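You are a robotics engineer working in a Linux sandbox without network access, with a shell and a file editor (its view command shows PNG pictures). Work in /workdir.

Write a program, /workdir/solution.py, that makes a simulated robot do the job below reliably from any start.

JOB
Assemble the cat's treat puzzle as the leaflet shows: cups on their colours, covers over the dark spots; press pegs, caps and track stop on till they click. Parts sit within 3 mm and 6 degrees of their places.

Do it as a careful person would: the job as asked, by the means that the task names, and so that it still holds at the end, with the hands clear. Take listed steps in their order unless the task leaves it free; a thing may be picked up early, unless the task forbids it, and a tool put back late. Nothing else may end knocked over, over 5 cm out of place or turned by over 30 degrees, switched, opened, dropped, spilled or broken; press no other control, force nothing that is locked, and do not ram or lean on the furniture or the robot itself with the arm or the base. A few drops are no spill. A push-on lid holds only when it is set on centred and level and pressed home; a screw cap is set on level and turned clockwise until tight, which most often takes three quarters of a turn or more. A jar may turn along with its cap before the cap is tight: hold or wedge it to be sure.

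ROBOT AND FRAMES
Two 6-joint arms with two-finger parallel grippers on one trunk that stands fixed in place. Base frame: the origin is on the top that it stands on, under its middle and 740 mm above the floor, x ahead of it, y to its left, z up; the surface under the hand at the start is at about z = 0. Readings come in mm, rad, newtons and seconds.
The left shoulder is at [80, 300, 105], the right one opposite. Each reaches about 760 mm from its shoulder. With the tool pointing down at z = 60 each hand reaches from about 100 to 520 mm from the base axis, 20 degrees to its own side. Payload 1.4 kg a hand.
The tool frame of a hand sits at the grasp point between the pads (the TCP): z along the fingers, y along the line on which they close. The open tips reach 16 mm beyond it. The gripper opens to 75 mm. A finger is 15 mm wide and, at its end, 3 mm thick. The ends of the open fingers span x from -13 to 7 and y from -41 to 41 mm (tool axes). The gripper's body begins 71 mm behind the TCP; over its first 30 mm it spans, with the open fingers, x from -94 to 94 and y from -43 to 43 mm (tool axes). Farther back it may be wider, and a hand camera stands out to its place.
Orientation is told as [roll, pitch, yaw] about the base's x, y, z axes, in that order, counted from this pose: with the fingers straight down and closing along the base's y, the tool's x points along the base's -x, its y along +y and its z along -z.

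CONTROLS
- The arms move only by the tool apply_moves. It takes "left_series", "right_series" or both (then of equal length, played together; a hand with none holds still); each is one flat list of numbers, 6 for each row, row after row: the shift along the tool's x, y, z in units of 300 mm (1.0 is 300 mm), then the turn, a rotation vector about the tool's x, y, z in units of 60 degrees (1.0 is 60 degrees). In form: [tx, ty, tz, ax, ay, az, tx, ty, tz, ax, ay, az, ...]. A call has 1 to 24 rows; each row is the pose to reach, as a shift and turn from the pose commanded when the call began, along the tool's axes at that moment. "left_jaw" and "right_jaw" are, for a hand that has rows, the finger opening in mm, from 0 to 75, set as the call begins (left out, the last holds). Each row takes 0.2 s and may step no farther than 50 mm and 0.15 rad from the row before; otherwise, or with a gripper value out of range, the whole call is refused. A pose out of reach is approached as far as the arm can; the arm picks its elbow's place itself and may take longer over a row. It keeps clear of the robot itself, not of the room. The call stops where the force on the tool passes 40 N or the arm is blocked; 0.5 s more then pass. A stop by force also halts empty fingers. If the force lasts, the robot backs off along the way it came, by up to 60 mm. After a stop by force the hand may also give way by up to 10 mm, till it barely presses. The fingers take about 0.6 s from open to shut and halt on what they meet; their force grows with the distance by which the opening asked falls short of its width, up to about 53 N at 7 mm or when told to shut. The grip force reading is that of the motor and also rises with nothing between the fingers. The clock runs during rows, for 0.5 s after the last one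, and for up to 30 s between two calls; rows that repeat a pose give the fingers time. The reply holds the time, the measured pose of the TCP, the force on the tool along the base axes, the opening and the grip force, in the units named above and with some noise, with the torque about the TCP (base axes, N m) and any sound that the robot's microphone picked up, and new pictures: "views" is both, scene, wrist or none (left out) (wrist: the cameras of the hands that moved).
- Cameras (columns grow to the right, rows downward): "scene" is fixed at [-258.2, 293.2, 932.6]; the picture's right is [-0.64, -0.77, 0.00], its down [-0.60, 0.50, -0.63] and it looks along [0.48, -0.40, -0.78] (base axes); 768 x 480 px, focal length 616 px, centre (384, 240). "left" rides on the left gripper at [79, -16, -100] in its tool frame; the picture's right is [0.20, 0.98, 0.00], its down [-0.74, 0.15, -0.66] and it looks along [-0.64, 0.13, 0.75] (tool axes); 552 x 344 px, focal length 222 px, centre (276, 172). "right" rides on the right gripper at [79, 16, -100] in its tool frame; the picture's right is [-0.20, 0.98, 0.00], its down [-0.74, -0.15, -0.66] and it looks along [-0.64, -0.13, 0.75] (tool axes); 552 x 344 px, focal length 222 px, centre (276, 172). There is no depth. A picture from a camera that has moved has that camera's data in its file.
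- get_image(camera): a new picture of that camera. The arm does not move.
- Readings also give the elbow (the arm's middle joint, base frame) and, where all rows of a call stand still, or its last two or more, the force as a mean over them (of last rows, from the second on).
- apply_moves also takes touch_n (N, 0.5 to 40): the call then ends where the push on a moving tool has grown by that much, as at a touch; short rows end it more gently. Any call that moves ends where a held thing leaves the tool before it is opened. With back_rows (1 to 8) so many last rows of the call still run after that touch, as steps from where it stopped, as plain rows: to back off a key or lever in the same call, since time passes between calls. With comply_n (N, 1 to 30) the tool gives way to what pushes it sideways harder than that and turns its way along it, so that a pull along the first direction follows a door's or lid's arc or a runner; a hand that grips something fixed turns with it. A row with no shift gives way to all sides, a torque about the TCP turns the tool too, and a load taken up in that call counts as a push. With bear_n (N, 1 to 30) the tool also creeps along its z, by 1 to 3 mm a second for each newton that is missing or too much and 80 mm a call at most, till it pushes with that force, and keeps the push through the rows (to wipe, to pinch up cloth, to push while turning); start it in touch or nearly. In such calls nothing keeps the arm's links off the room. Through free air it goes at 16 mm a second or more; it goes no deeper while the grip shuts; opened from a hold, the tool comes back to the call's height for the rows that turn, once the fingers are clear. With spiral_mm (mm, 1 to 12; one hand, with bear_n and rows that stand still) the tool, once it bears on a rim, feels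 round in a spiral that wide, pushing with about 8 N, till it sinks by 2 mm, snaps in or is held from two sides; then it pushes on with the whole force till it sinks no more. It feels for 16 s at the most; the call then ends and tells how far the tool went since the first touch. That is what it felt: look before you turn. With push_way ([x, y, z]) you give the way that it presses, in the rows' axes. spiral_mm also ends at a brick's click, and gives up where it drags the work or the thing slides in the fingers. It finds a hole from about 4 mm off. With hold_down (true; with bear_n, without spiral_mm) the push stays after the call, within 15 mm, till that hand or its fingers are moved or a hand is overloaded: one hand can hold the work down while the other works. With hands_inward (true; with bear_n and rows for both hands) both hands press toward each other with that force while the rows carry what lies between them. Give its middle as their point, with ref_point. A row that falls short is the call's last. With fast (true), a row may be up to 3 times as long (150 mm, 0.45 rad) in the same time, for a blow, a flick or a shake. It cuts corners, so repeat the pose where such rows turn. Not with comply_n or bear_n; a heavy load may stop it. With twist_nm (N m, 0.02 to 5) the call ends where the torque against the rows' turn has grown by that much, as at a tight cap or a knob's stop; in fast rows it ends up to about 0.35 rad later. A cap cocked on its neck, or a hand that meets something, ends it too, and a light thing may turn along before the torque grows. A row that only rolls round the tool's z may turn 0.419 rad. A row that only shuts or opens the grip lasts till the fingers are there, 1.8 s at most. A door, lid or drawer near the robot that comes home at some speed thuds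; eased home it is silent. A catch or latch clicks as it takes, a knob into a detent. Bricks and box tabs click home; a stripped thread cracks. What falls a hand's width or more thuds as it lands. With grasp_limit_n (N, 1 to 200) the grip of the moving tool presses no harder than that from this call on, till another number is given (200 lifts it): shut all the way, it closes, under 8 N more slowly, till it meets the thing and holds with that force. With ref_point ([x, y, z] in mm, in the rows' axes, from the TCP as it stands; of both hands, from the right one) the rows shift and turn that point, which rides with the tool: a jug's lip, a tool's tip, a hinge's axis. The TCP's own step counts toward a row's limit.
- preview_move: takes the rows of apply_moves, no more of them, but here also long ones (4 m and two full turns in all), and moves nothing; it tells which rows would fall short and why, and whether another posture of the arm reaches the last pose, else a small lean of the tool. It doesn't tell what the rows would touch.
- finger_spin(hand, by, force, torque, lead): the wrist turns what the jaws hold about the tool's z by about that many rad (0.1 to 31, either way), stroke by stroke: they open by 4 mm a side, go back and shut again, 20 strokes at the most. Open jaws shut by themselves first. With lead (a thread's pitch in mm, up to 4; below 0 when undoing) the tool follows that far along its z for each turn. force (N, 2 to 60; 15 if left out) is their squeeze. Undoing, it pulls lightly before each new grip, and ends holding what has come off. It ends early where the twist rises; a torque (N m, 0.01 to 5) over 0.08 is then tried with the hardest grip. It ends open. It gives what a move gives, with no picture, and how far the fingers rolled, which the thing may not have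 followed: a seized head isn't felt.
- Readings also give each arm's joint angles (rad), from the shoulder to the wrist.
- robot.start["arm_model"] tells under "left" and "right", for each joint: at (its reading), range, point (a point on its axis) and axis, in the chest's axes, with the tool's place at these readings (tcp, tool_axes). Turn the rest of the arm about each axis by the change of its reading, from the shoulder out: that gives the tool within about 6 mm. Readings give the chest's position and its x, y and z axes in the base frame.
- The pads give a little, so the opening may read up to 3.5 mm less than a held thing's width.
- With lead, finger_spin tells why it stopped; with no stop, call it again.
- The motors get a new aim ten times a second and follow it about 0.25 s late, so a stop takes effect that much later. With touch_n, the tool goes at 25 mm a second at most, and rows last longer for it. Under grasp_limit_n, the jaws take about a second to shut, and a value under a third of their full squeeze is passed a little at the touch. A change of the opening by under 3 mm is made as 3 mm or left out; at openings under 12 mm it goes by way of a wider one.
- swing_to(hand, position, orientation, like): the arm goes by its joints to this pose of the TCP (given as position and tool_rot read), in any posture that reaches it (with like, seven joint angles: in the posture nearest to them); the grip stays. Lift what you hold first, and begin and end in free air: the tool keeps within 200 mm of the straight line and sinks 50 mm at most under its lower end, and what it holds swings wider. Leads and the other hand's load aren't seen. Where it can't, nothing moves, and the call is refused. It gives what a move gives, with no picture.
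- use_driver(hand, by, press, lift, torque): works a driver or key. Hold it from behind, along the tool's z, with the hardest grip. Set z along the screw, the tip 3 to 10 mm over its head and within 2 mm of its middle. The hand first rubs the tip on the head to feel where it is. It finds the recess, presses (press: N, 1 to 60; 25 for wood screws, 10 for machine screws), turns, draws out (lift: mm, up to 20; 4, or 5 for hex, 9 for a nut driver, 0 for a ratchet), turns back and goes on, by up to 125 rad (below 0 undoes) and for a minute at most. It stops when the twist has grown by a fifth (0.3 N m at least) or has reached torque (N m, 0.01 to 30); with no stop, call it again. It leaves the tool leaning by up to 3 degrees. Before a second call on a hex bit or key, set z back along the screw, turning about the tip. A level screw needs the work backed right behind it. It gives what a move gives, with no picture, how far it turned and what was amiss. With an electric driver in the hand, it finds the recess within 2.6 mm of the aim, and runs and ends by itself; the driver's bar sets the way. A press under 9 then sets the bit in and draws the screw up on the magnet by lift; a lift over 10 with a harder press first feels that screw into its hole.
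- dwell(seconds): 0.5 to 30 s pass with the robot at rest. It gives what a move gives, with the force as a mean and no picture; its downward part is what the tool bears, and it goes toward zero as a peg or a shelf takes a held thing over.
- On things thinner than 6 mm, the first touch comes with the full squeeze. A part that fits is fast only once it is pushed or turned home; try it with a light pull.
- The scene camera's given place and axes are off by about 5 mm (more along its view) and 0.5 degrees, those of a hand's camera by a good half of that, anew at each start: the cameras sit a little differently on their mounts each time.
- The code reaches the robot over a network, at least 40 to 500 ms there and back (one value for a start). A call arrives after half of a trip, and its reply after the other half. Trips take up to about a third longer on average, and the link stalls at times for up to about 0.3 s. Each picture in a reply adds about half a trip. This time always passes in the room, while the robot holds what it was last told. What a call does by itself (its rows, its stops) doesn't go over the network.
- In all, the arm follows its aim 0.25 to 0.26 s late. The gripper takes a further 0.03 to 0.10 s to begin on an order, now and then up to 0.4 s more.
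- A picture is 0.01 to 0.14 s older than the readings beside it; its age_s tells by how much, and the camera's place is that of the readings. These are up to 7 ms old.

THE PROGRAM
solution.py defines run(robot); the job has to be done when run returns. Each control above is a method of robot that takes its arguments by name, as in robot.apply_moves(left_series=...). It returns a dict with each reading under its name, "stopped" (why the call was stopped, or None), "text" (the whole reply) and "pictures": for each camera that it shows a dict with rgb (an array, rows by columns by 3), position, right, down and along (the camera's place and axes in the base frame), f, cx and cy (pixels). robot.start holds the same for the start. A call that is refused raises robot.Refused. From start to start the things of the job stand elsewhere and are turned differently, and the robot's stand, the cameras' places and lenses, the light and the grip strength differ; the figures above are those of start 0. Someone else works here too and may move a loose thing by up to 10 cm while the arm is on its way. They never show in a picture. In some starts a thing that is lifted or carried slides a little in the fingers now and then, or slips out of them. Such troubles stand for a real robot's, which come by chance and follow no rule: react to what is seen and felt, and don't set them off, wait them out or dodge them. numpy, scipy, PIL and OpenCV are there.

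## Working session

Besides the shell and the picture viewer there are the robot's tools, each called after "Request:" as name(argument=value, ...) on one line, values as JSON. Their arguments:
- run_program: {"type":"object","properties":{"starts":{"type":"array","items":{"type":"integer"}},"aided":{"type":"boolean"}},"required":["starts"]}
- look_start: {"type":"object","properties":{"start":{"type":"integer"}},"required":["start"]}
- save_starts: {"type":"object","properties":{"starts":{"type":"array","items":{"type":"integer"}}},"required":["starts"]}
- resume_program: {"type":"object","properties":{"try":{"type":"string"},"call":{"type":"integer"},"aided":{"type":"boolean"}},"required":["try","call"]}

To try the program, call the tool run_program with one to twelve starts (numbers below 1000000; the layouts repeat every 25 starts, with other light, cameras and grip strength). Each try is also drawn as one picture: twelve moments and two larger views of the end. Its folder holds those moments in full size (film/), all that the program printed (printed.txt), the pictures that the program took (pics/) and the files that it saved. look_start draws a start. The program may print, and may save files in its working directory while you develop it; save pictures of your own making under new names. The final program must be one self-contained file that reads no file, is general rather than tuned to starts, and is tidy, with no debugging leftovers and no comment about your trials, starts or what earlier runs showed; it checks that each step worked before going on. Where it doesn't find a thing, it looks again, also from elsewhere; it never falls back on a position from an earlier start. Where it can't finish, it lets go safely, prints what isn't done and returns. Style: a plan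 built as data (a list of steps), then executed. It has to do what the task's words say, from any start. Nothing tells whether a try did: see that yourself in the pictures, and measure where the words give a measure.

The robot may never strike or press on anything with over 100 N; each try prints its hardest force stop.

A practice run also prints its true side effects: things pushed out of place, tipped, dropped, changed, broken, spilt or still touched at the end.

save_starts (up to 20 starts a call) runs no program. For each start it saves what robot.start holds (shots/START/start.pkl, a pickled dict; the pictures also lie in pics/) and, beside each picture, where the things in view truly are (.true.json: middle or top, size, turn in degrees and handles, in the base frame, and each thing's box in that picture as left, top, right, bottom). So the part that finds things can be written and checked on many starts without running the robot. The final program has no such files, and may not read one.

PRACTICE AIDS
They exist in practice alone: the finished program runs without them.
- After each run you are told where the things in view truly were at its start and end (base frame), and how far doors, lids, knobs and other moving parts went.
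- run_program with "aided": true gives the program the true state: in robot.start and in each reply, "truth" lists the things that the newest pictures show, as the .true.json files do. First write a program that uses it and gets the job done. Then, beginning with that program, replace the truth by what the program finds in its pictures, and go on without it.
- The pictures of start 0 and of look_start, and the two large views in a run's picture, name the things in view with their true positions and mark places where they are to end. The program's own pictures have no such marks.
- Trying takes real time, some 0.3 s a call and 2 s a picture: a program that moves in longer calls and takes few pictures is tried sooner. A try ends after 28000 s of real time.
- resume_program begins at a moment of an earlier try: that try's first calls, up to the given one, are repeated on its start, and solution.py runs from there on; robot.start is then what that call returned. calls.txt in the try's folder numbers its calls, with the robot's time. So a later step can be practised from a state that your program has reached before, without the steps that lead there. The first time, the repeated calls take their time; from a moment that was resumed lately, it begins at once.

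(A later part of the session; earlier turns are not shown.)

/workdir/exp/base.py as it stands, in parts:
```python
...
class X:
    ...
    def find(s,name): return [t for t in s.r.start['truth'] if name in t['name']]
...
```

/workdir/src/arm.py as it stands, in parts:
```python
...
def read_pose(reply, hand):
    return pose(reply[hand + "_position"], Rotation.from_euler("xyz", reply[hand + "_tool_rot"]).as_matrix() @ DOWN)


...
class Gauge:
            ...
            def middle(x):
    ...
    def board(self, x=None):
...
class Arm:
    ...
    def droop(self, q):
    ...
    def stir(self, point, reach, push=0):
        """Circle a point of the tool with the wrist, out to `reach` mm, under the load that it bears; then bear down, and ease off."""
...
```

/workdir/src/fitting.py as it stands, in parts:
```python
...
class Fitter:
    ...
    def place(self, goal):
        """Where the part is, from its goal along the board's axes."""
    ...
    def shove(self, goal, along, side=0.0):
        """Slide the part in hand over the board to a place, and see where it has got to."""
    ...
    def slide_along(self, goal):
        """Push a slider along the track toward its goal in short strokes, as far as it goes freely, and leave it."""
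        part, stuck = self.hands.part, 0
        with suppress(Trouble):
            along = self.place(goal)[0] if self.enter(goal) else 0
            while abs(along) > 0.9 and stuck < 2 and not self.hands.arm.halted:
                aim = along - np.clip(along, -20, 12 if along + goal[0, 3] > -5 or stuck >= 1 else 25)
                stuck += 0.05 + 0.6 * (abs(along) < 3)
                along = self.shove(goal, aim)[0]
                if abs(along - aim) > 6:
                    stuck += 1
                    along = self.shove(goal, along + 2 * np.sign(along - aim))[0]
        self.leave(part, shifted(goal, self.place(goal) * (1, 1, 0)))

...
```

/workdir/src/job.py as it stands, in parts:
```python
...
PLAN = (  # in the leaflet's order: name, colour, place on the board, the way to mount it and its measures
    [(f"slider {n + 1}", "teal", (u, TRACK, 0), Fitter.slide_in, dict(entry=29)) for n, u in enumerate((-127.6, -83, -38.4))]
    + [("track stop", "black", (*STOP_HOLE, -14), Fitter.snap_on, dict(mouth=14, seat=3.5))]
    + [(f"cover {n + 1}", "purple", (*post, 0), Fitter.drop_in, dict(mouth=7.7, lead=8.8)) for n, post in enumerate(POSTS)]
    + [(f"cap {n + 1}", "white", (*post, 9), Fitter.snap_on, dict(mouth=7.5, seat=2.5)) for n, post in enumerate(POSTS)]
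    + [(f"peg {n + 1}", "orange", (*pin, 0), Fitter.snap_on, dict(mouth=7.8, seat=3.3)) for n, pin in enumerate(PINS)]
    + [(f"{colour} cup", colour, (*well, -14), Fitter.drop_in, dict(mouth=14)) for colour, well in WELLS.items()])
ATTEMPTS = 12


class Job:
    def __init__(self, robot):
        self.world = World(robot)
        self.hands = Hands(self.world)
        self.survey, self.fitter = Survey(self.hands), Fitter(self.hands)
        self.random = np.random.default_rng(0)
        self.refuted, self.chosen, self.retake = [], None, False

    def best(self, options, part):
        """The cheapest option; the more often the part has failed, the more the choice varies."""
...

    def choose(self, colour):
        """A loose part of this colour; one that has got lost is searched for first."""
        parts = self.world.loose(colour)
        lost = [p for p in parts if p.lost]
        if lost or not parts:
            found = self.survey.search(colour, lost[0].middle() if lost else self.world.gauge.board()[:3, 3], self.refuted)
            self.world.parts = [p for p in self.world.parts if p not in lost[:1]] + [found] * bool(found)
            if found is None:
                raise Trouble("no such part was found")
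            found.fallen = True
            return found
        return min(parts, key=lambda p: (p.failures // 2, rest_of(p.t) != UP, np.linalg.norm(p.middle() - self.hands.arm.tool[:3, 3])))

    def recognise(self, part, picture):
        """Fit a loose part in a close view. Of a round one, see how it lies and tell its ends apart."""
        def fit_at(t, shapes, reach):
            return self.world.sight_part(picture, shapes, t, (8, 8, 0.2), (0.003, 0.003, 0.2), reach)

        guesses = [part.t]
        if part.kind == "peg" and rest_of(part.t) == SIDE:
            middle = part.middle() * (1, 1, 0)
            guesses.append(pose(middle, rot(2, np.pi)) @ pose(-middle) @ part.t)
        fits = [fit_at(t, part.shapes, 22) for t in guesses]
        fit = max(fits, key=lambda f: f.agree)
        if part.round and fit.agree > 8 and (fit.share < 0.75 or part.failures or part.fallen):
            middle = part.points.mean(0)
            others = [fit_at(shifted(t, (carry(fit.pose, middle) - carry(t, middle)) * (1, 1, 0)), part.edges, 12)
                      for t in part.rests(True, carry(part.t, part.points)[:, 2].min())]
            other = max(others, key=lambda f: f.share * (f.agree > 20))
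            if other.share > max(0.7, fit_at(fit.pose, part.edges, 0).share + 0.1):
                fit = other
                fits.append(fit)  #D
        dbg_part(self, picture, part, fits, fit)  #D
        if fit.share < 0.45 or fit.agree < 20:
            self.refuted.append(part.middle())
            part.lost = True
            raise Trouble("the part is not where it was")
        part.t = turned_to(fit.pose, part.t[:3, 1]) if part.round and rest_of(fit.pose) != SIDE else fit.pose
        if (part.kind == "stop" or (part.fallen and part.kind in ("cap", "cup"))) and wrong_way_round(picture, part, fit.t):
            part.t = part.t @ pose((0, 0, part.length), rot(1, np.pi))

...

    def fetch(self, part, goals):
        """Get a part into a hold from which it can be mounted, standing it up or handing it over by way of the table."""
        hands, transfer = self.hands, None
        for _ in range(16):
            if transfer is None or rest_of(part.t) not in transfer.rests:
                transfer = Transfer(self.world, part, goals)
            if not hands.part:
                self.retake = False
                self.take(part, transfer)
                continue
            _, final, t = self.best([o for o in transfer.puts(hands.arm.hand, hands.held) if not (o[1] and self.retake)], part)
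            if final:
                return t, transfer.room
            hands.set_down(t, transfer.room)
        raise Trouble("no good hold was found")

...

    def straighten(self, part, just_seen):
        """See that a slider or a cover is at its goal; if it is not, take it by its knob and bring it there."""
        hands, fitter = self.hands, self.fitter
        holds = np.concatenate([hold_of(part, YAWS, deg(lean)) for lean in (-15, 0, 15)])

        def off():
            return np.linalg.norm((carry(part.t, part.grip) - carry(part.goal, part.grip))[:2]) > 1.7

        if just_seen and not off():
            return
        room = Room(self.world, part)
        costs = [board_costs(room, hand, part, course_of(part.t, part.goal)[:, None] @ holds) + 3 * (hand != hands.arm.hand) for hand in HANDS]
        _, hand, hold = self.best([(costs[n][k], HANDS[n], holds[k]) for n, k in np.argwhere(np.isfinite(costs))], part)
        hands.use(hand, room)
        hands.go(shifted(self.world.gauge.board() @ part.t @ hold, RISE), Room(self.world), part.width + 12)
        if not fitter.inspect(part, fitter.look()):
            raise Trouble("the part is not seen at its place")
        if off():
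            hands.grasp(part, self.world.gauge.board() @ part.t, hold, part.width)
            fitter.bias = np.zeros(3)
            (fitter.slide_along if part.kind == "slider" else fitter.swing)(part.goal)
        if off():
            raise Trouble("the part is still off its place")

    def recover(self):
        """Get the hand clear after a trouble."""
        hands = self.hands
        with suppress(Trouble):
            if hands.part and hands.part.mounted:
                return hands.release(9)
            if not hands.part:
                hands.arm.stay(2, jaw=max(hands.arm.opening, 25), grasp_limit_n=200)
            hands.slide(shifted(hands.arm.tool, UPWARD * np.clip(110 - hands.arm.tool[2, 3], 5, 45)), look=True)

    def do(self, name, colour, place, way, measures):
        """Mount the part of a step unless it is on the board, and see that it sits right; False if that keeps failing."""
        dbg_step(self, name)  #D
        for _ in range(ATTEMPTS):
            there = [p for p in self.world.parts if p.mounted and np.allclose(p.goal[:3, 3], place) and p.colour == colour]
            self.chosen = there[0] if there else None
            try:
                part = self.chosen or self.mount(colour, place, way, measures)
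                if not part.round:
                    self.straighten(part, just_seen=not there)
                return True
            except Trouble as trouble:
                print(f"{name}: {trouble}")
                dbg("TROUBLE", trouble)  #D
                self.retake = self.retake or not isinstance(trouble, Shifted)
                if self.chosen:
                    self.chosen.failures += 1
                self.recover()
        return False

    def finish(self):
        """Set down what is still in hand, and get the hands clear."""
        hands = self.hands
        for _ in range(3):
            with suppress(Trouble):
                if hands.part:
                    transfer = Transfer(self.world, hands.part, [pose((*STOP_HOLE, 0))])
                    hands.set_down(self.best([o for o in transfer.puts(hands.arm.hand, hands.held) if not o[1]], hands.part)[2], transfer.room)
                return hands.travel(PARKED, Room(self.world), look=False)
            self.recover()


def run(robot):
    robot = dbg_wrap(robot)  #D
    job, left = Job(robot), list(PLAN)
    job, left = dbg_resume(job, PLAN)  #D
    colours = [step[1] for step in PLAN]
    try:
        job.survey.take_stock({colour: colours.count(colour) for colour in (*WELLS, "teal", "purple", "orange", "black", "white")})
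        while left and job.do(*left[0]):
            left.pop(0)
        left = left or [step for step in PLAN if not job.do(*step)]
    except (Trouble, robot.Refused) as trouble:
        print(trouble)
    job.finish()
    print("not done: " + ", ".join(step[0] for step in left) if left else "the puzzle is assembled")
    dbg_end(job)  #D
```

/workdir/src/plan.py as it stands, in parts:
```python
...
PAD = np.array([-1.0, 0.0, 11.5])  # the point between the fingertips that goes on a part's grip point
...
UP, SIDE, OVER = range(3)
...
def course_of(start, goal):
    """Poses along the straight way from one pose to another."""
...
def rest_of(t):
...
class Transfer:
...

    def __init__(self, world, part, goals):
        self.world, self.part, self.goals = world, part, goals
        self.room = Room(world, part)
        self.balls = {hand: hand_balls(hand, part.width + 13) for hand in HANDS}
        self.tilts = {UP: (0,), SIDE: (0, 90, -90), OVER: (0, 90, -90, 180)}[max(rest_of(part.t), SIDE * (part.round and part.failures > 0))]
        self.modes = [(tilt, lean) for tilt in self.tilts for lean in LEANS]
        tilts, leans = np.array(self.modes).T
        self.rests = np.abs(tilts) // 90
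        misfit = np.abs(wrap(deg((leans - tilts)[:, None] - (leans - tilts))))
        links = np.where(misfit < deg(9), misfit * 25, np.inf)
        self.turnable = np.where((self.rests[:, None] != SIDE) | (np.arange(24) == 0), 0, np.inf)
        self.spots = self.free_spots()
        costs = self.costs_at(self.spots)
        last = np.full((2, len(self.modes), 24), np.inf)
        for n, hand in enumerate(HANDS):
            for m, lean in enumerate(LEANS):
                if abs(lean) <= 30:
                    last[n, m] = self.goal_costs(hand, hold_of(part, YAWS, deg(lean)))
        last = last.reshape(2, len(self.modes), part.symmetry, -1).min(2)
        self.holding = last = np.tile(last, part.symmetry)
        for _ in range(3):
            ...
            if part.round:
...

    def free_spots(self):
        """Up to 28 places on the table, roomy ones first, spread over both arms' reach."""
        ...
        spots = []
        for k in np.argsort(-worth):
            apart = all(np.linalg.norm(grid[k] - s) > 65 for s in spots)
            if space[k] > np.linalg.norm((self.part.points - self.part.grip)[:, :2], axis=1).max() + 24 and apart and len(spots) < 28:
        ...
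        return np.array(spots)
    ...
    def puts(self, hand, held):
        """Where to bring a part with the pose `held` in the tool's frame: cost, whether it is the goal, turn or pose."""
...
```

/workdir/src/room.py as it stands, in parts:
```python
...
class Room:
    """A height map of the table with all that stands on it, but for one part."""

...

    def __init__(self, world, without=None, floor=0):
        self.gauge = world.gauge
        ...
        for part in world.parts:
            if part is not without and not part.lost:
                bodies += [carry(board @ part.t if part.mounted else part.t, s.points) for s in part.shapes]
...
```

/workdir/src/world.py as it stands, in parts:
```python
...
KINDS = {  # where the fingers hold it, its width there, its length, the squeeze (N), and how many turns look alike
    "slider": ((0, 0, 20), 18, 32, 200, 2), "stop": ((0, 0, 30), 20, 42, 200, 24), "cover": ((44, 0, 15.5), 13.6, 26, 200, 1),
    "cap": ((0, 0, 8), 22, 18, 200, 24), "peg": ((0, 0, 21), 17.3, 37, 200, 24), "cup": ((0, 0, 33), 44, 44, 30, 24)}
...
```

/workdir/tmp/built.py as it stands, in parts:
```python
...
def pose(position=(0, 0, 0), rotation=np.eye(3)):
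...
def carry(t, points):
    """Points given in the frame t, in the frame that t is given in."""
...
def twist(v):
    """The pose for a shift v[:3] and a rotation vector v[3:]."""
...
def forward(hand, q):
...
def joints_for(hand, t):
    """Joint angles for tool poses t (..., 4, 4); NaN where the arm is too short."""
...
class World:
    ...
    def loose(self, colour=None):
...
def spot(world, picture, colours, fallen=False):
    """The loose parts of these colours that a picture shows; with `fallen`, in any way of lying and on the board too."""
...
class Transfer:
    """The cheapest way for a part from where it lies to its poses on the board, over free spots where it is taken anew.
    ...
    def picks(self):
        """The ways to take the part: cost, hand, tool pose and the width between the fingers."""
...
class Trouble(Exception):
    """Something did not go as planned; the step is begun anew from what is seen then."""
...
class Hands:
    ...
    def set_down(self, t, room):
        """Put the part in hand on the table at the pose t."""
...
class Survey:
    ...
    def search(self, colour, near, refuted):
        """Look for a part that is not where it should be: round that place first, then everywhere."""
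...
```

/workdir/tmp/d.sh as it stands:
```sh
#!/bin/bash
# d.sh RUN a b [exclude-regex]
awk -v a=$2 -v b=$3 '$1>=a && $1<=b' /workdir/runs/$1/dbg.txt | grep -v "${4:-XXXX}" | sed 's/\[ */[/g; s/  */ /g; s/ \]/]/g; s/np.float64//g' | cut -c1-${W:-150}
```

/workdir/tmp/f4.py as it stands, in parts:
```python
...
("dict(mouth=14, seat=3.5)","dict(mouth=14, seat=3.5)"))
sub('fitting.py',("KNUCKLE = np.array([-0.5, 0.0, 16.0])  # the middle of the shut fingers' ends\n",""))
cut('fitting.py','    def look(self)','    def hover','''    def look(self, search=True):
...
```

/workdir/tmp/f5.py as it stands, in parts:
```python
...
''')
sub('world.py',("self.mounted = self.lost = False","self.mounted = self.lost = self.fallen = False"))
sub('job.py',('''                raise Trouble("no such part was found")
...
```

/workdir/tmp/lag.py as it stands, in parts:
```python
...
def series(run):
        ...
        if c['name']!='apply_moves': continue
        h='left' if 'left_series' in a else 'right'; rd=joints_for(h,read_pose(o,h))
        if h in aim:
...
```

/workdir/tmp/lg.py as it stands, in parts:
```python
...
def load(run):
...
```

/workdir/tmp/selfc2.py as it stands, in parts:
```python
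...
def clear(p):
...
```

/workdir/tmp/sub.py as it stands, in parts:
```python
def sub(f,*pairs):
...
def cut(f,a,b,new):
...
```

```bash
cd /workdir/tmp; W=120 ./d.sh 021_start12 38 100 'held\|board\|part'
```

```text
39 leaflet [570. -158.] 0.8
39 stock red(387,202)3.0 yel(415,57)3.1 gre(510,234)2.0 blu(164,-181)7.0 tea(271,-543)4.6 tea(163,-534)2.0 tea(84,-438)1
39 ===== slider 1 clock 142 cpu 37
39 take right cost 0.1 lean 0 [271.4 -543. 20.4] 0
43 grasp [0.2 0.1 0.4] opening 16.4 56.4
47 slider down -1.0
48 shoved 149.7 0.0 [154.2 2.1 -0.5] true [153.8 1.9 0.] t0 y0
50 shoved 136.7 0.0 [139.5 0.1 -0.6] true [138.8 0.4 0.] t0 y0
51 shoved 127.5 0.0 [130.4 1. -0.5] true [129.8 1. 0.] t0 y0
52 shoved 118.4 0.0 [121.5 -0.1 -0.7] true [120.8 0.7 0.] t0 y0
53 shoved 96.5 0.0 [101. -0.2 -0.7] true [100.8 0. 0.] t1 y0
54 shoved 76.0 0.0 [79.3 -0.6 -0.4] true [78.8 0.3 0.] t1 y0
55 shoved 54.3 0.0 [56.8 0.5 -0.4] true [56.7 1.5 0.] t0 y0
56 shoved 31.8 0.0 [34.8 -0. -0.3] true [34.8 0.7 0.] t0 y0
57 shoved 9.8 0.0 [13.6 0.3 -0.2] true [13.7 2. 0.] t0 y0
58 shoved 0.0 0.0 [4.1 0.4 -0.3] true [3.7 1.6 0.] t0 y0
59 shoved 0.0 0.0 [3.7 0.4 -0.2] true [3.7 1.6 0.] t0 y0
60 shoved 0.0 0.0 [3.1 0.4 -0.1] true [2.7 1.6 0.] t0 y0
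61 shoved 0.0 0.0 [2.2 0.4 -0.1] true [1.7 1.6 0.] t0 y0
62 shoved 0.0 0.0 [2.1 0.4 -0.2] true [1.7 1.6 0.] t0 y0
63 shoved 0.0 0.0 [2. 0.4 -0.1] true [1.7 1.6 0.] t0 y0
64 shoved 0.0 0.0 [2. 0.4 -0.1] true [1.7 1.6 0.] t0 y0
66 DONE 73/94 c0.89 [2.4 1.5 -0.] true [1.7 1.6 0.] t0 y0
67 DONE 107/123 c0.89 [2. 0.9 -0.1] true [1.7 1.6 0.] t0 y0
69 grasp [0.3 0.3 0.5] opening 16.2 55.8
70 shoved 0.0 0.0 [1. 0.6 0.5] true [1.7 1.6 0.] t0 y0
71 shoved 0.0 0.0 [0.4 0. 0.9] true [0.7 1.5 0.] t0 y0
73 DONE 112/142 c0.86 [1.6 0.8 -0.] true [0.7 1.5 0.] t0 y0
76 DONE 97/114 c0.83 [1.9 1. -0.] true [0.7 1.5 0.] t0 y0
80 grasp [-0.5 -0.8 -1.3] opening 16.1 56.7
81 shoved 0.0 0.0 [2.3 -0.7 -0.5] true [0.7 0.5 0.] t0 y0
82 shoved 0.0 0.0 [1.2 -0.3 -0.7] true [-0.3 0.5 0.] t0 y0
83 shoved 0.0 0.0 [0.1 0.3 -0.8] true [-1.3 1.5 0.] t0 y0
85 DONE 99/117 c0.83 [-0.5 1.1 0.] true [-1.3 1.5 0.] t0 y0
85 ===== slider 2 clock 257 cpu 46
85 take right cost 0.1 lean 0 [162.7 -534.2 20.4] 0
89 grasp [0. -0.6 0.7] opening 16.4 55.7
94 slider down -0.8
95 shoved 105.1 0.0 [108.5 -0.6 -0.9] true [107.3 -0.2 0.] t0 y0
96 shoved 92.1 0.0 [93.1 -0.3 -1.] true [92.2 0.3 0.] t0 y-1
97 shoved 81.1 0.0 [81.2 0.4 -1.1] true [80.2 0.9 0.] t0 y0
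98 shoved 69.2 0.0 [69.9 -0.9 -1.2] true [69.2 -0.5 0.] t0 y0
99 shoved 44.9 0.0 [46. 0. -1.1] true [45.2 0.6 0.] t0 y0
100 shoved 21.0 0.0 [20.8 0.3 -1.2] true [20.2 0.8 0.] t1 y0
```

```bash
cd /workdir/tmp; cat > st.py <<'E'
import sys,pickle; sys.path.insert(0,'/workdir/src')
from job import *
np.set_printoptions(precision=1,suppress=True,linewidth=200)
class Rb: pass
def state(run,n):
    R=Rb(); R.start={}
    class U(pickle.Unpickler):
        def persistent_load(s,k): return R if k=='robot' else R.start
    J,name,start=U(open(f'/workdir/runs/{run}/s/{int(n):04d}.pkl','rb')).load(); R.start.update(start); return J
E
python - <<'E'
from st import *
J=state('021_start8',204); W=J.world
cap=max(W.loose('white'),key=lambda p:p.t[0,3]); print(cap.middle(),W.leaflet[0][:3,3],np.degrees(np.arctan2(*W.leaflet[0][1::-1,0])))
for o in [None]+W.loose():
    if o is cap or (o and np.linalg.norm(o.middle()-cap.middle())>250): continue
    if o: o.lost=True
    T=Transfer(W,cap,[pose((-150,0,9))]); P=T.picks(); print(o and (o.colour,o.middle()),len(P),min([p[0] for p in P],default=None))
    if o: o.lost=False
E
cd ..; python - <<'E'
import json,glob,numpy as np
E
ls shots | wc -l; ls shots/0 shots/0/pics
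```

```text
[542.6 515.3  11.5] [545.  263.5   0. ] 4.010704565915762
None 0 None
('green', array([474. , 496.2,  22. ])) 3 20.20760273127126
('blue', array([635.1, 603. ,  22. ])) 0 None
40
shots/0:
pics
start.pkl

shots/0/pics:
000_left.json
000_left.png
000_left.true.json
000_right.json
000_right.png
000_right.true.json
000_scene.json
000_scene.png
000_scene.true.json
```

```bash
cd /workdir/tmp; for s in 8 9 12 13; do echo "-- $s"; grep "aimed\|sink\|press\|DONE\|snap\|=====" ../runs/021_start$s/dbg.txt | sed -n '/track stop/,$p' | sed 's/\[ */[/g; s/  */ /g; s/ \]/]/g; s/left joints.*heard/heard/; s/right joints.*heard/heard/; s/ bias.*//; s/clock.*//' | cut -c1-90 | grep -v '^[0-9]* DONE.*c[01].[6-9]' | awk '{printf "%s | ", $0} END {print ""}' | cut -c1-2600; done
```

```text
-- 8
121 ===== track stop  | 160 aimed [-0.2 -0.2] [-0.4 0.2 17.] tilt 0.3 | 161 sink [0.3 -0.1 8.4] true [0.6 0.2 9.] t0 | 162 sink [0.4 -0. 1.2] true [1.6 0.2 1.] t0 | 164 press 12 [-0.4 -0.2 0.2] [0.7, -0.9, 8.8] 0 true [0.6 0.2 1.] t0 | 165 press 19 [-0.6 -0.6 -0.3] [0.7, -0.4, 16.7] 0 true [0.6 0.2 1.] t0 | 166 !! heard: snap | 166 press 25 [-1.3 -2.1 -3.2] [1.4, -2.5, 21.4] 1 true [0.6 0.2 0.] t0 | 169 DONE 43/47 c0.55 [1.3 0.5 -0.] true [0.6 0.2 0.] t0 | 169 ===== cover 1  | 178 aimed [-0.2 -0.2] [-0.7 0.8 10.8] tilt 0.2 | 179 sink [-0.2 -1.2 2.6] true [1. -1.2 3.] t2 y0 | 180 sink [-0.4 -0.1 0.6] true [0. -1.2 1.] t2 y0 | 184 ===== cover 2  | 199 aimed [-0.2 -0.2] [-0.4 -0. 10.9] tilt 0.3 | 200 sink [-0.4 0.3 1.6] true [-0. 0.5 2.] t0 y0 | 204 ===== cap 1  | 219 aimed [-0.2 -0.2] [-0.7 0.4 9.7] tilt 0.1 | 220 sink [-0.6 -0. 5.9] true [-0. -0.6 6.] t1 | 
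-- 9
102 ===== track stop  | 152 aimed [-0.2 -0.2] [-0.8 0.2 16.9] tilt 0.1 | 153 sink [1.7 -1. 8.2] true [0.5 -1. 9.] t2 | 154 sink [0.4 -0.1 0.5] true [-0.5 0. 2.] t2 | 156 press 12 [-0.4 -1. -0.5] [0.6, -0.1, 6.8] 0 true [-0.5 0. 1.] t2 | 157 press 19 [-0.6 -1.4 -1.2] [1.7, 0.9, 14.8] 0 true [-0.5 0. 1.] t2 | 158 press 25 [-0.6 -1.8 -1.7] [0.9, 1.1, 20.5] 0 true [-0.5 0. 1.] t2 | 159 !! heard: snap | 159 press 30 [1.5 -2.4 -3.2] [-0.4, 0.1, 23.1] 1 true [-0.5 0. 0.] t0 | 162 DONE 37/45 c0.57 [1. 0.1 0.] true [-0.5 0. 0.] t0 | 162 ===== cover 1  | 175 aimed [-0.2 -0.2] [0.3 0.4 10.3] tilt 0.1 | 176 sink [-1. -0.8 1.5] true [0. 0. 1.] t1 y0 | 180 ===== cover 2  | 192 aimed [-0.2 -0.2] [-0.3 -0.3 6.2] tilt 0.5 | 193 sink [-0.5 -0.4 3.1] true [0. 0. 4.] t0 y0 | 194 sink [0.2 0.2 -0.8] true [0. 0. 0.] t0 y0 | 198 ===== cap 1  | 211 aimed [-0.2 -0.2] [0.2 0.4 12.3] tilt 0.1 | 212 sink [-0.7 -0.3 4.3] true [0. 1. 5.] t1 | 213 sink [-0.4 -0.1 0.5] true [0. 1. 1.] t1 | 215 press 12 [0.1 -0.7 -0.6] [0.1, -1.7, 9.6] 0 true [0. 1. 1.] t1 | 216 press 19 [0.2 -1. -1.5] [0.2, -1.6, 15.2] 0 true [0. 1. 0.] t1 | 217 !! heard: snap | 217 press 25 [0.5 -1.6 -3.2] [-1.2, -0.4, 19.4] 1 true [0. 1. 0.] t0 | 220 ===== cap 2  | 234 aimed [-0.2 -0.2] [0.1 0. 11.7] tilt 0.1 | 235 sink [-0.5 -0.2 1.8] true [0. 0. 3.] t1 | 237 press 12 [-1.2 1.3 -1.5] [0.2, -0.7, 9.3] 0 true [0. 1. 1.] t1 | 238 press 19 [-1.7 1.4 -2.7] [0.9, -3.0, 18.5] 0 true [0. 1. 1.] t1 | 239 press 25 [-2.2 1.3 -4.] [0.3, -0.1, 22.5] 0 true [0. 1. 0.] t2 | 240 !! heard: snap | 240 press 30 [-3.4 -0.5 -7.3] [-1.6, -0.4, 25.8] 1 true [0. 0. 0.] t0 | 243 ===== peg 1  | 279 aimed [-0.2 -0.2] [0. 0.9 10.9] tilt 0.1 | 280 sink [0.2 -0.2 6.5] true [0. 0. 7.5] t1 | 
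-- 12
133 ===== track stop  | 173 aimed [-0.2 -0.2] [-0.7 -0.3 16.7] tilt 0.1 | 174 sink [-1.1 1. 8.4] true [-0.3 0.3 9.] t1 | 175 sink [-0.8 -0.1 0.6] true [-0.3 0.3 1.] t1 | 177 press 12 [-1.8 0.1 -1.4] [-0.5, 0.4, 9.2] 0 true [-0.3 0.3 1.] t1 | 178 press 19 [-2.2 -0. -2.9] [0.0, -1.4, 16.2] 0 true [-0.3 0.3 1.] t1 | 179 press 25 [-2.3 0.5 -4.2] [-0.9, 0.1, 22.5] 0 true [-0.3 0.3 1.] t1 | 180 !! heard: snap | 180 press 30 [-4.1 3.4 -10.] [-2.4, 0.6, 24.7] 1 true [-0.3 0.3 0.] t0 | 183 DONE 38/46 c0.58 [1.2 -0.4 -0.] true [-0.3 0.3 0.] t0 | 183 ===== cover 1  | 197 aimed [-0.2 -0.2] [0.1 -1.6 11.9] tilt 0.1 | 198 sink [0.2 1. 3.2] true [0.9 1.6 4.] t2 y0 | 199 sink [0.1 -0.7 0.2] true [0.9 0.6 1.] t2 y0 | 203 ===== cover 2  | 231 aimed [-0.2 -0.2] [0.7 -0.4 8.8] tilt 0.1 | 232 sink [0. 1. 1.9] true [-0.1 1.1 3.] t1 y0 | 236 ===== cap 1  | 252 aimed [-0.2 -0.2] [-0.5 -0.5 9.1] tilt 0.3 | 253 sink [-0.6 0.2 5.1] true [-1.1 0.7 7.] t1 | 254 sink [-0.6 0.2 -0.5] true [-0.2 1.8 1.] t1 | 256 press 12 [1.1 0.8 -1.6] [0.5, 0.3, 9.8] 0 true [-0.1 0.8 1.] t1 | 257 press 19 [1.4 1.1 -2.5] [-1.5, 0.5, 14.7] 0 true [-0.2 1.8 1.] t1 | 258 !! heard: snap | 258 press 25 [1.9 1.4 -3.7] [-0.9, -1.1, 22.2] 1 true [-0.1 0.8 0.] t0 | 261 ===== cap 2  | 274 aimed [-0.2 -0.2] [-0. -1.3 11.1] tilt 0.0 | 275 sink [-0.2 0.5 1.8] true [-0. 0.3 4.] t3 | 277 press 12 [2.1 0.5 -2.1] [1.9, 0.3, 8.6] 0 true [-0. 0.3 1.] t3 | 278 press 19 [2.1 0.6 -3.3] [0.4, -0.6, 15.1] 0 true [-0. 0.3 1.] t3 | 279 !! heard: snap | 279 press 25 [2.1 1. -5.] [-2.0, -1.6, 20.8] 1 true [-0. 0.3 0.] t2 | 282 ===== peg 1  | 317 aimed [-0.2 -0.2] [1.2 -1.8 10.9] tilt 0.1 | 318 sink [0.9 -1.5 7.2] true [-261.1 141.2 -40.5] t94 | 
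-- 13
101 ===== track stop  | 135 aimed [-0.2 -0.2] [0.2 -0.1 17.1] tilt 0.5 | 136 sink [-0.2 0.4 8.6] true [0.4 0.8 10.] t1 | 137 sink [0.2 0.1 5.9] true [0.4 0.8 8.] t0 | 139 press 12 [-0.4 -2.1 -0.7] [1.4, -0.8, 4.6] 0 true [0.4 -0.2 1.] t1 | 140 press 19 [-1.5 -2.2 -1.8] [1.7, 1.4, 14.8] 0 true [0.4 -0.2 1.] t1 | 141 press 25 [-1.7 -2.6 -2.5] [0.3, 1.1, 20.1] 0 true [0.4 -0.2 1.] t1 | 142 !! heard: snap | 142 press 30 [-1. -4.2 -5.5] [0.3, 0.4, 22.8] 1 true [0.4 -0.2 0.] t0 | 145 ===== cover 1  | 161 aimed [-0.2 -0.2] [1.1 0.8 10.4] tilt 0.2 | 162 sink [-0.2 0.5 3.8] true [1. 1.2 5.] t0 y0 | 163 sink [-0. 0.6 -0.9] true [1. 1.2 0.] t0 y0 | 167 ===== cover 2  | 184 aimed [-0.2 -0.2] [-0.2 -0.2 9.1] tilt 0.3 | 185 sink [-0.7 -0.5 2.] true [-0. -0.5 3.] t1 y0 | 189 ===== cap 1  | 205 aimed [-0.2 -0.2] [-0.1 -0.1 10.] tilt 0.3 | 206 sink [-0. -0. 5.7] true [-0. 0.6 7.] t0 | 
```

```bash
cd /workdir/tmp; cat > f7.py <<'E'
from sub import *
sub('world.py',('"slider": ((0, 0, 20)','"slider": ((0, 0, 22.5)'),('"cover": ((44, 0, 15.5)','"cover": ((44, 0, 17)'))
sub('fitting.py',('''        part, stuck = self.hands.part, 0
''','''        part, stuck, short = self.hands.part, 0, 0
'''),('''                along = self.shove(goal, aim)[0]
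                if abs(along - aim) > 6:
                    stuck += 1
''','''                aim -= np.sign(along) * min(0.6 * short, 3) * (aim == 0)
                heading, along = np.sign(along), self.shove(goal, aim)[0]
                short = max(heading * (along - aim), 0)
                if short > 7:
                    stuck, short = stuck + 1, 0
'''),("along + 2 * np.sign(along - aim)","along + 2 * heading"))
sub('job.py',('''            return np.linalg.norm((carry(part.t, part.grip) - carry(part.goal, part.grip))[:2]) > 1.7
''','''            u, v, _ = carry(part.t, part.grip) - carry(part.goal, part.grip)
            return np.hypot(u, v * (0.4 if part.kind == "slider" else 1)) > 1.8
'''))
sub('plan.py',('''    def __init__(self, world, part, goals):
        self.world, self.part, self.goals = world, part, goals
        self.room = Room(world, part)
''','''    def __init__(self, world, part, goals, without=(), far_from=()):
        self.world, self.part, self.goals = world, part, goals
        self.room = Room(world, [part, *without])
'''),("self.spots = self.free_spots()","self.spots = self.free_spots(far_from)"),("def free_spots(self):","def free_spots(self, far_from):"),
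("apart = all(np.linalg.norm(grid[k] - s) > 65 for s in spots)","apart = all(np.linalg.norm(grid[k] - s) > 65 for s in spots) and all(np.linalg.norm(grid[k] - p[:2]) > 250 for p in far_from)"))
sub('room.py',("but for one part.","but for the parts left out."),("without=None, floor=0","without=(), floor=0"),("if part is not without and not part.lost","if part not in without and not part.lost"))
sub('job.py',("room = Room(self.world, part)","room = Room(self.world, [part])"))
cut('job.py','    def choose(self','    def recognise','''    def find(self, colour, lost=None):
        """Search for a part of this colour, in place of one that has got lost."""
        found = self.survey.search(colour, lost.middle() if lost else self.world.gauge.board()[:3, 3], self.refuted)
        self.world.parts = [p for p in self.world.parts if p is not lost] + [found] * bool(found)
        if found is None:
            raise Trouble("no such part was found")
        found.fallen = True
        return found

    def choose(self, colour):
        """A loose part of this colour. Whatever has got lost is searched for first."""
        if self.hands.part and self.hands.part.colour != colour:
            self.put_away()
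        if self.hands.part:
            return self.hands.part
        found = [self.find(part.colour, part) for part in self.world.loose() if part.lost]
        parts = [p for p in found if p.colour == colour] or self.world.loose(colour) or [self.find(colour)]
        return min(parts, key=lambda p: (p.failures // 2, rest_of(p.t) != UP, np.linalg.norm(p.middle() - self.hands.arm.tool[:3, 3])))

''')
cut('job.py','    def fetch(self','    def straighten','''    def put_away(self, far_from=()):
        """Set the part in hand down on a free spot."""
        hands = self.hands
        transfer = Transfer(self.world, hands.part, goals_of(hands.part), far_from=far_from)
        hands.set_down(self.best([o for o in transfer.puts(hands.arm.hand, hands.held) if not o[1]], hands.part)[2], transfer.room)

    def make_room(self, part, goals):
        """Carry off a loose part that keeps the hand from this one."""
        def apart(other):
            return np.linalg.norm(other.middle() - part.middle())

        near = sorted((p for p in self.world.loose() if p is not part and apart(p) < 260), key=apart)
        for group in [[p] for p in near] + [near]:
            if Transfer(self.world, part, goals, without=group).picks():
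                for other in group:
                    transfer = Transfer(self.world, other, goals_of(other))
                    if transfer.picks():
                        self.take(other, transfer)
                        return self.hands.part and self.put_away([part.middle()])
        raise Trouble("there is no way to take the part")

    def fetch(self, part, goals):
        """Get a part into a hold from which it can be mounted, standing it up or handing it over by way of the table."""
        hands, transfer = self.hands, None
        for _ in range(16):
            if transfer is None or rest_of(part.t) not in transfer.rests:
                transfer = Transfer(self.world, part, goals)
            if hands.part:
                _, final, t = self.best([o for o in transfer.puts(hands.arm.hand, hands.held) if not (o[1] and self.retake)], part)
                if final:
                    return t, transfer.room
                hands.set_down(t, transfer.room)
            elif transfer.picks():
                self.retake = False
                self.take(part, transfer)
            else:
                self.make_room(part, goals)
                transfer = None
        raise Trouble("no good hold was found")

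    def mount(self, colour, place, way, measures):
        part = self.chosen = self.choose(colour)
        goals = course_of(pose((measures["entry"], *place[1:])), pose(place)) if "entry" in measures else [pose(place)]
        turn, room = self.fetch(part, goals)
        part.goal = goals[-1] @ turn
        way(self.fitter, part.goal, room, **measures)
        self.refuted.clear()
        return part

''')
sub('job.py',('''ATTEMPTS = 12
''','''ATTEMPTS = 12


def goals_of(part):
    """The first place on the board for a part of this colour."""
    return [pose(step[2]) for step in PLAN if step[1] == part.colour][:1]
'''),
('''                    transfer = Transfer(self.world, hands.part, [pose((*STOP_HOLE, 0))])
                    hands.set_down(self.best([o for o in transfer.puts(hands.arm.hand, hands.held) if not o[1]], hands.part)[2], transfer.room)
''','''                    self.put_away()
'''),
('''            except Trouble as trouble:
                print(f"{name}: {trouble}")
''','''            except self.troubles as trouble:
                print(f"{name}: {trouble}")
                dbg_trace(trouble)  #D
'''),
('''        self.refuted, self.chosen, self.retake = [], None, False
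''','''        self.refuted, self.chosen, self.retake = [], None, False
        self.troubles = (Trouble, robot.Refused, ValueError)
'''),
('''        with suppress(Trouble):
            if hands.part and''','''        with suppress(*self.troubles):
            if hands.part and'''),('''            with suppress(Trouble):
                if hands.part:''','''            with suppress(*self.troubles):
                if hands.part:'''),("except (Trouble, robot.Refused) as trouble","except job.troubles as trouble"))
open('/workdir/src/debug.py','a').write('''def dbg_trace(e):
    import traceback
    if isinstance(e,ValueError): print(''.join(traceback.format_exception(e)[-4:]))
''')
E
python f7.py; cat > mock.py <<'E'
"kinematic mock: smoke-test motion code"
from st import *
class Mock:
    class Refused(Exception): pass
    def __init__(s,J): s.J=J; s.start=J.world.robot.start
    def apply_moves(s,**k):
        h='left' if 'left_series' in k else 'right'; a=s.J.world.arms[h]; r=np.reshape(k[h+'_series'],(-1,6)); assert len(r)<=24 and np.isfinite(r).all()
        aim=joints_for(h,forward(h,a.aim)@twist(r[-1]*np.repeat([300,np.pi/3],3))); t=forward(h,aim-a.droop(aim)); o=dict(a.reply)
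        o.update({h+'_position':t[:3,3],h+'_tool_rot':Rotation.from_matrix(t[:3,:3]@DOWN).as_euler('xyz'),'stopped':None,'text':''}); print('rows',len(r),t[:3,3]); return o
E
python - <<'E'
from mock import *
J=state('021_start8',204); W=J.world; a=J.hands.arm; a.robot=Mock(J); J.troubles=(Trouble,)
a.stir(PAD,4.5,12*np.True_); a.stir(PAD,4.5,12*np.False_)
cap=max(W.loose('white'),key=lambda p:p.t[0,3])
def take(o,T):
    c,h,tool,w=min(T.picks(),key=lambda o:o[0]); print('take',o.colour,c); J.hands.part=o; J.hands.held=inv(tool)@o.t
J.take=take; J.hands.set_down=lambda t,r: print('down',t[:3,3])
J.make_room(cap,goals_of(cap))
E
```

```text
rows 23 [305.3 283.3  98.8]
rows 17 [305.3 283.3  98.8]
take green 3.212549880555218
down [280. 537.   0.]
```

Request:
run_program(starts=[8,14,15,16], aided=true)

```text
start 8: the program ran to its end; ended at 1373 s after 675 calls; force stops 1, the hardest at 40 N; side effects: none; picture: runs/022_start8/film.png
truly, at the start (base frame, mm): puzzle board middle [304.0, 277.0, 23.0], turned -91.0 degrees; red treat cup middle [115.0, 425.0, 22.0], turned -62.0 degrees; yellow treat cup middle [326.0, 713.0, 22.0], turned 78.0 degrees; green treat cup middle [472.0, 496.0, 22.0], turned 162.0 degrees; blue treat cup middle [631.0, 605.0, 22.0], turned 52.0 degrees; teal slider middle [285.0, -24.0, 16.0], turned 138.0 degrees; teal slider middle [86.0, 8.0, 16.0], turned 20.0 degrees; teal slider middle [532.0, -31.0, 16.0], turned 3.0 degrees; swivel cover middle [153.0, 729.0, 13.0], turned 143.0 degrees; swivel cover middle [407.0, 594.0, 13.0], turned -93.0 degrees; track stop middle [262.0, 48.0, 10.0], turned 82.0 degrees; pivot cap middle [252.0, 617.0, 9.0], turned 23.0 degrees; pivot cap middle [540.0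, 516.0, 9.0], turned 63.0 degrees; orange peg middle [474.0, 178.0, 8.0], turned 178.0 degrees; orange peg middle [122.0, 145.0, 8.0], turned -8.0 degrees; orange peg middle [356.0, -113.0, 8.0], turned 35.0 degrees
truly, at the end (base frame, mm): puzzle board middle [304.0, 277.0, 23.0], turned -91.0 degrees; red treat cup middle [370.0, 422.0, 38.0], turned 105.0 degrees; yellow treat cup middle [369.0, 363.0, 38.0], turned 62.0 degrees; green treat cup middle [369.0, 303.0, 38.0], turned 160.0 degrees; blue treat cup middle [368.0, 242.0, 38.0], turned 124.0 degrees; teal slider middle [242.0, 405.0, 46.0], turned -90.0 degrees; teal slider middle [241.0, 361.0, 46.0], turned -90.0 degrees; teal slider middle [241.0, 315.0, 46.0], turned -90.0 degrees; swivel cover middle [304.0, 304.0, 43.0], turned -91.0 degrees; swivel cover middle [306.0, 404.0, 43.0], turned -91.0 degrees; track stop middle [240.0, 267.0, 37.0], turned -94.0 degrees; pivot cap middle [305.0, 327.0, 48.0], turned -66.0 degrees; pivot cap middle [306.0, 427.0, 48.0], turned -147.0 degrees; orange peg middle [335.0, 154.0, 49.0], turned 122.0 degrees; orange peg middle [357.0, 190.0, 49.0], turned 131.0 degrees; orange peg middle [314.0, 191.0, 49.0], turned 137.0 degrees
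peg 5: the part is not where it was
peg 6: the board is not in sight
peg 6: the board is not in sight
the puzzle is assembled

start 14: the program ran to its end; ended at 403 s after 172 calls; force stops 0; side effects: puzzle cover is still touched; picture: runs/022_start14/film.png
truly, at the start (base frame, mm): puzzle board middle [325.0, 100.0, 23.0], turned -90.0 degrees; red treat cup middle [339.0, 509.0, 22.0], turned 172.0 degrees; yellow treat cup middle [90.0, 136.0, 22.0], turned -100.0 degrees; green treat cup middle [314.0, 396.0, 22.0], turned -24.0 degrees; blue treat cup middle [230.0, 610.0, 22.0], turned -72.0 degrees; teal slider middle [490.0, 124.0, 16.0], turned 48.0 degrees; teal slider middle [155.0, -12.0, 16.0], turned 174.0 degrees; teal slider middle [248.0, -231.0, 16.0], turned 30.0 degrees; swivel cover middle [550.0, 507.0, 13.0], turned -174.0 degrees; swivel cover middle [160.0, 321.0, 13.0], turned -161.0 degrees; track stop middle [467.0, -109.0, 10.0], turned -106.0 degrees; pivot cap middle [246.0, 407.0, 9.0], turned 153.0 degrees; pivot cap middle [193.0, 442.0, 9.0], turned 87.0 degrees; orange peg middle [394.0, -137.0, 8.0], turned 22.0 degrees; orange peg middle [265.0, -160.0, 8.0], turned 83.0 degrees; orange peg middle [236.0, -348.0, 8.0], turned 52.0 degrees
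truly, at the end (base frame, mm): puzzle board middle [325.0, 100.0, 23.0], turned -90.0 degrees; red treat cup middle [339.0, 509.0, 22.0], turned 172.0 degrees; yellow treat cup middle [90.0, 136.0, 22.0], turned -100.0 degrees; green treat cup middle [314.0, 396.0, 22.0], turned -24.0 degrees; blue treat cup middle [230.0, 610.0, 22.0], turned -72.0 degrees; teal slider middle [262.0, 228.0, 46.0], turned -90.0 degrees; teal slider middle [261.0, 137.0, 46.0], turned 90.0 degrees; swivel cover middle [550.0, 507.0, 13.0], turned -174.0 degrees; swivel cover middle [222.0, 364.0, 123.0], turned -162.0 degrees; track stop middle [261.0, 90.0, 37.0], turned -150.0 degrees; pivot cap middle [246.0, 407.0, 9.0], turned 153.0 degrees; pivot cap middle [193.0, 442.0, 9.0], turned 87.0 degrees; orange peg middle [394.0, -137.0, 8.0], turned 22.0 degrees; orange peg middle [265.0, -160.0, 8.0], turned 83.0 degrees; orange peg middle [236.0, -348.0, 8.0], turned 52.0 degrees; orange peg middle [118.0, -226.0, 8.0], turned 122.0 degrees
slider 1: the hand did not get down to the part
cover 1: the arm was stopped on its way
cover 1: the arm was stopped on its way
cover 1: the arm was stopped on its way
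cover 1: the arm was stopped on its way
cover 1: the arm was stopped on its way
cover 1: the arm was stopped on its way
cover 1: the arm was stopped on its way
cover 1: the arm was stopped on its way
cover 1: the arm was stopped on its way
cover 1: the arm was stopped on its way
cover 1: the arm was stopped on its way
cover 1: the arm was stopped on its way
not done: cover 1, cover 2, cap 1, cap 2, peg 1, peg 2, peg 3, peg 4, peg 5, peg 6, peg 7, red cup, yellow cup, green cup, blue cup

start 15: the program ran to its end; ended at 1701 s after 666 calls; force stops 0; side effects: none; picture: runs/022_start15/film.png
truly, at the start (base frame, mm): puzzle board middle [324.0, 195.0, 23.0], turned -84.0 degrees; red treat cup middle [597.0, 444.0, 22.0], turned 150.0 degrees; yellow treat cup middle [85.0, 507.0, 22.0], turned -39.0 degrees; green treat cup middle [192.0, 443.0, 22.0], turned -99.0 degrees; blue treat cup middle [141.0, 631.0, 22.0], turned 146.0 degrees; teal slider middle [558.0, -244.0, 16.0], turned -176.0 degrees; teal slider middle [97.0, -50.0, 16.0], turned -123.0 degrees; teal slider middle [317.0, -97.0, 16.0], turned 143.0 degrees; swivel cover middle [483.0, 519.0, 13.0], turned 72.0 degrees; swivel cover middle [338.0, 536.0, 13.0], turned -163.0 degrees; track stop middle [412.0, -230.0, 10.0], turned -103.0 degrees; pivot cap middle [382.0, 439.0, 9.0], turned -4.0 degrees; pivot cap middle [232.0, 676.0, 9.0], turned -31.0 degrees; orange peg middle [330.0, -32.0, 8.0], turned -21.0 degrees; orange peg middle [83.0, -133.0, 8.0], turned 150.0 degrees; orange peg middle [325.0, -173.0, 8.0], turned -37.0 degrees
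truly, at the end (base frame, mm): puzzle board middle [324.0, 195.0, 23.0], turned -84.0 degrees; red treat cup middle [370.0, 348.0, 38.0], turned 54.0 degrees; yellow treat cup middle [377.0, 288.0, 38.0], turned -124.0 degrees; green treat cup middle [384.0, 229.0, 38.0], turned 175.0 degrees; blue treat cup middle [391.0, 168.0, 38.0], turned -149.0 degrees; teal slider middle [256.0, 227.0, 46.0], turned -84.0 degrees; teal slider middle [250.0, 270.0, 46.0], turned -83.0 degrees; teal slider middle [246.0, 316.0, 46.0], turned -84.0 degrees; swivel cover middle [321.0, 222.0, 43.0], turned -83.0 degrees; swivel cover middle [310.0, 321.0, 43.0], turned -84.0 degrees; track stop middle [261.0, 178.0, 37.0], turned 4.0 degrees; pivot cap middle [307.0, 344.0, 48.0], turned -87.0 degrees; pivot cap middle [318.0, 245.0, 48.0], turned -113.0 degrees; orange peg middle [394.0, 44.0, 49.0], turned -127.0 degrees; orange peg middle [352.0, 39.0, 49.0], turned 66.0 degrees; orange peg middle [344.0, 111.0, 49.0], turned 98.0 degrees
slider 3: the hand did not get down to the part
peg 2: the part slipped out
peg 3: the part has shifted in the fingers
peg 6: the board is not in sight
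peg 7: the board is not in sight
peg 7: the board is not in sight
the puzzle is assembled

start 16: the program ran to its end; ended at 1128 s after 552 calls; force stops 0; side effects: none; picture: runs/022_start16/film.png
truly, at the start (base frame, mm): puzzle board middle [326.0, -149.0, 23.0], turned -88.0 degrees; red treat cup middle [309.0, 211.0, 22.0], turned 61.0 degrees; yellow treat cup middle [415.0, 212.0, 22.0], turned 120.0 degrees; green treat cup middle [136.0, 68.0, 22.0], turned -175.0 degrees; blue treat cup middle [135.0, -171.0, 22.0], turned 143.0 degrees; teal slider middle [342.0, -696.0, 16.0], turned 156.0 degrees; teal slider middle [209.0, -639.0, 16.0], turned -27.0 degrees; teal slider middle [262.0, -498.0, 16.0], turned 23.0 degrees; swivel cover middle [543.0, 144.0, 13.0], turned 172.0 degrees; swivel cover middle [232.0, 124.0, 13.0], turned 143.0 degrees; track stop middle [192.0, -487.0, 10.0], turned 66.0 degrees; pivot cap middle [257.0, 302.0, 9.0], turned 91.0 degrees; pivot cap middle [85.0, -79.0, 9.0], turned 100.0 degrees; orange peg middle [381.0, -526.0, 8.0], turned -126.0 degrees; orange peg middle [372.0, -588.0, 8.0], turned -91.0 degrees; orange peg middle [307.0, -577.0, 8.0], turned 143.0 degrees
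truly, at the end (base frame, mm): puzzle board middle [326.0, -149.0, 23.0], turned -88.0 degrees; red treat cup middle [384.0, 0.0, 38.0], turned 124.0 degrees; yellow treat cup middle [385.0, -61.0, 38.0], turned 44.0 degrees; teal slider middle [259.0, -112.0, 46.0], turned -88.0 degrees; teal slider middle [259.0, -68.0, 46.0], turned 92.0 degrees; teal slider middle [256.0, -24.0, 46.0], turned 92.0 degrees; swivel cover middle [324.0, -122.0, 43.0], turned -88.0 degrees; swivel cover middle [321.0, -22.0, 43.0], turned -87.0 degrees; track stop middle [262.0, -162.0, 37.0], turned 108.0 degrees; pivot cap middle [324.0, -99.0, 48.0], turned -26.0 degrees; pivot cap middle [320.0, 1.0, 48.0], turned 147.0 degrees; orange peg middle [340.0, -234.0, 49.0], turned 124.0 degrees; orange peg middle [343.0, -307.0, 49.0], turned 93.0 degrees; orange peg middle [320.0, -271.0, 49.0], turned 138.0 degrees; orange peg middle [385.0, -305.0, 49.0], turned 85.0 degrees; orange peg middle [404.0, -268.0, 49.0], turned -156.0 degrees
the puzzle is assembled
```

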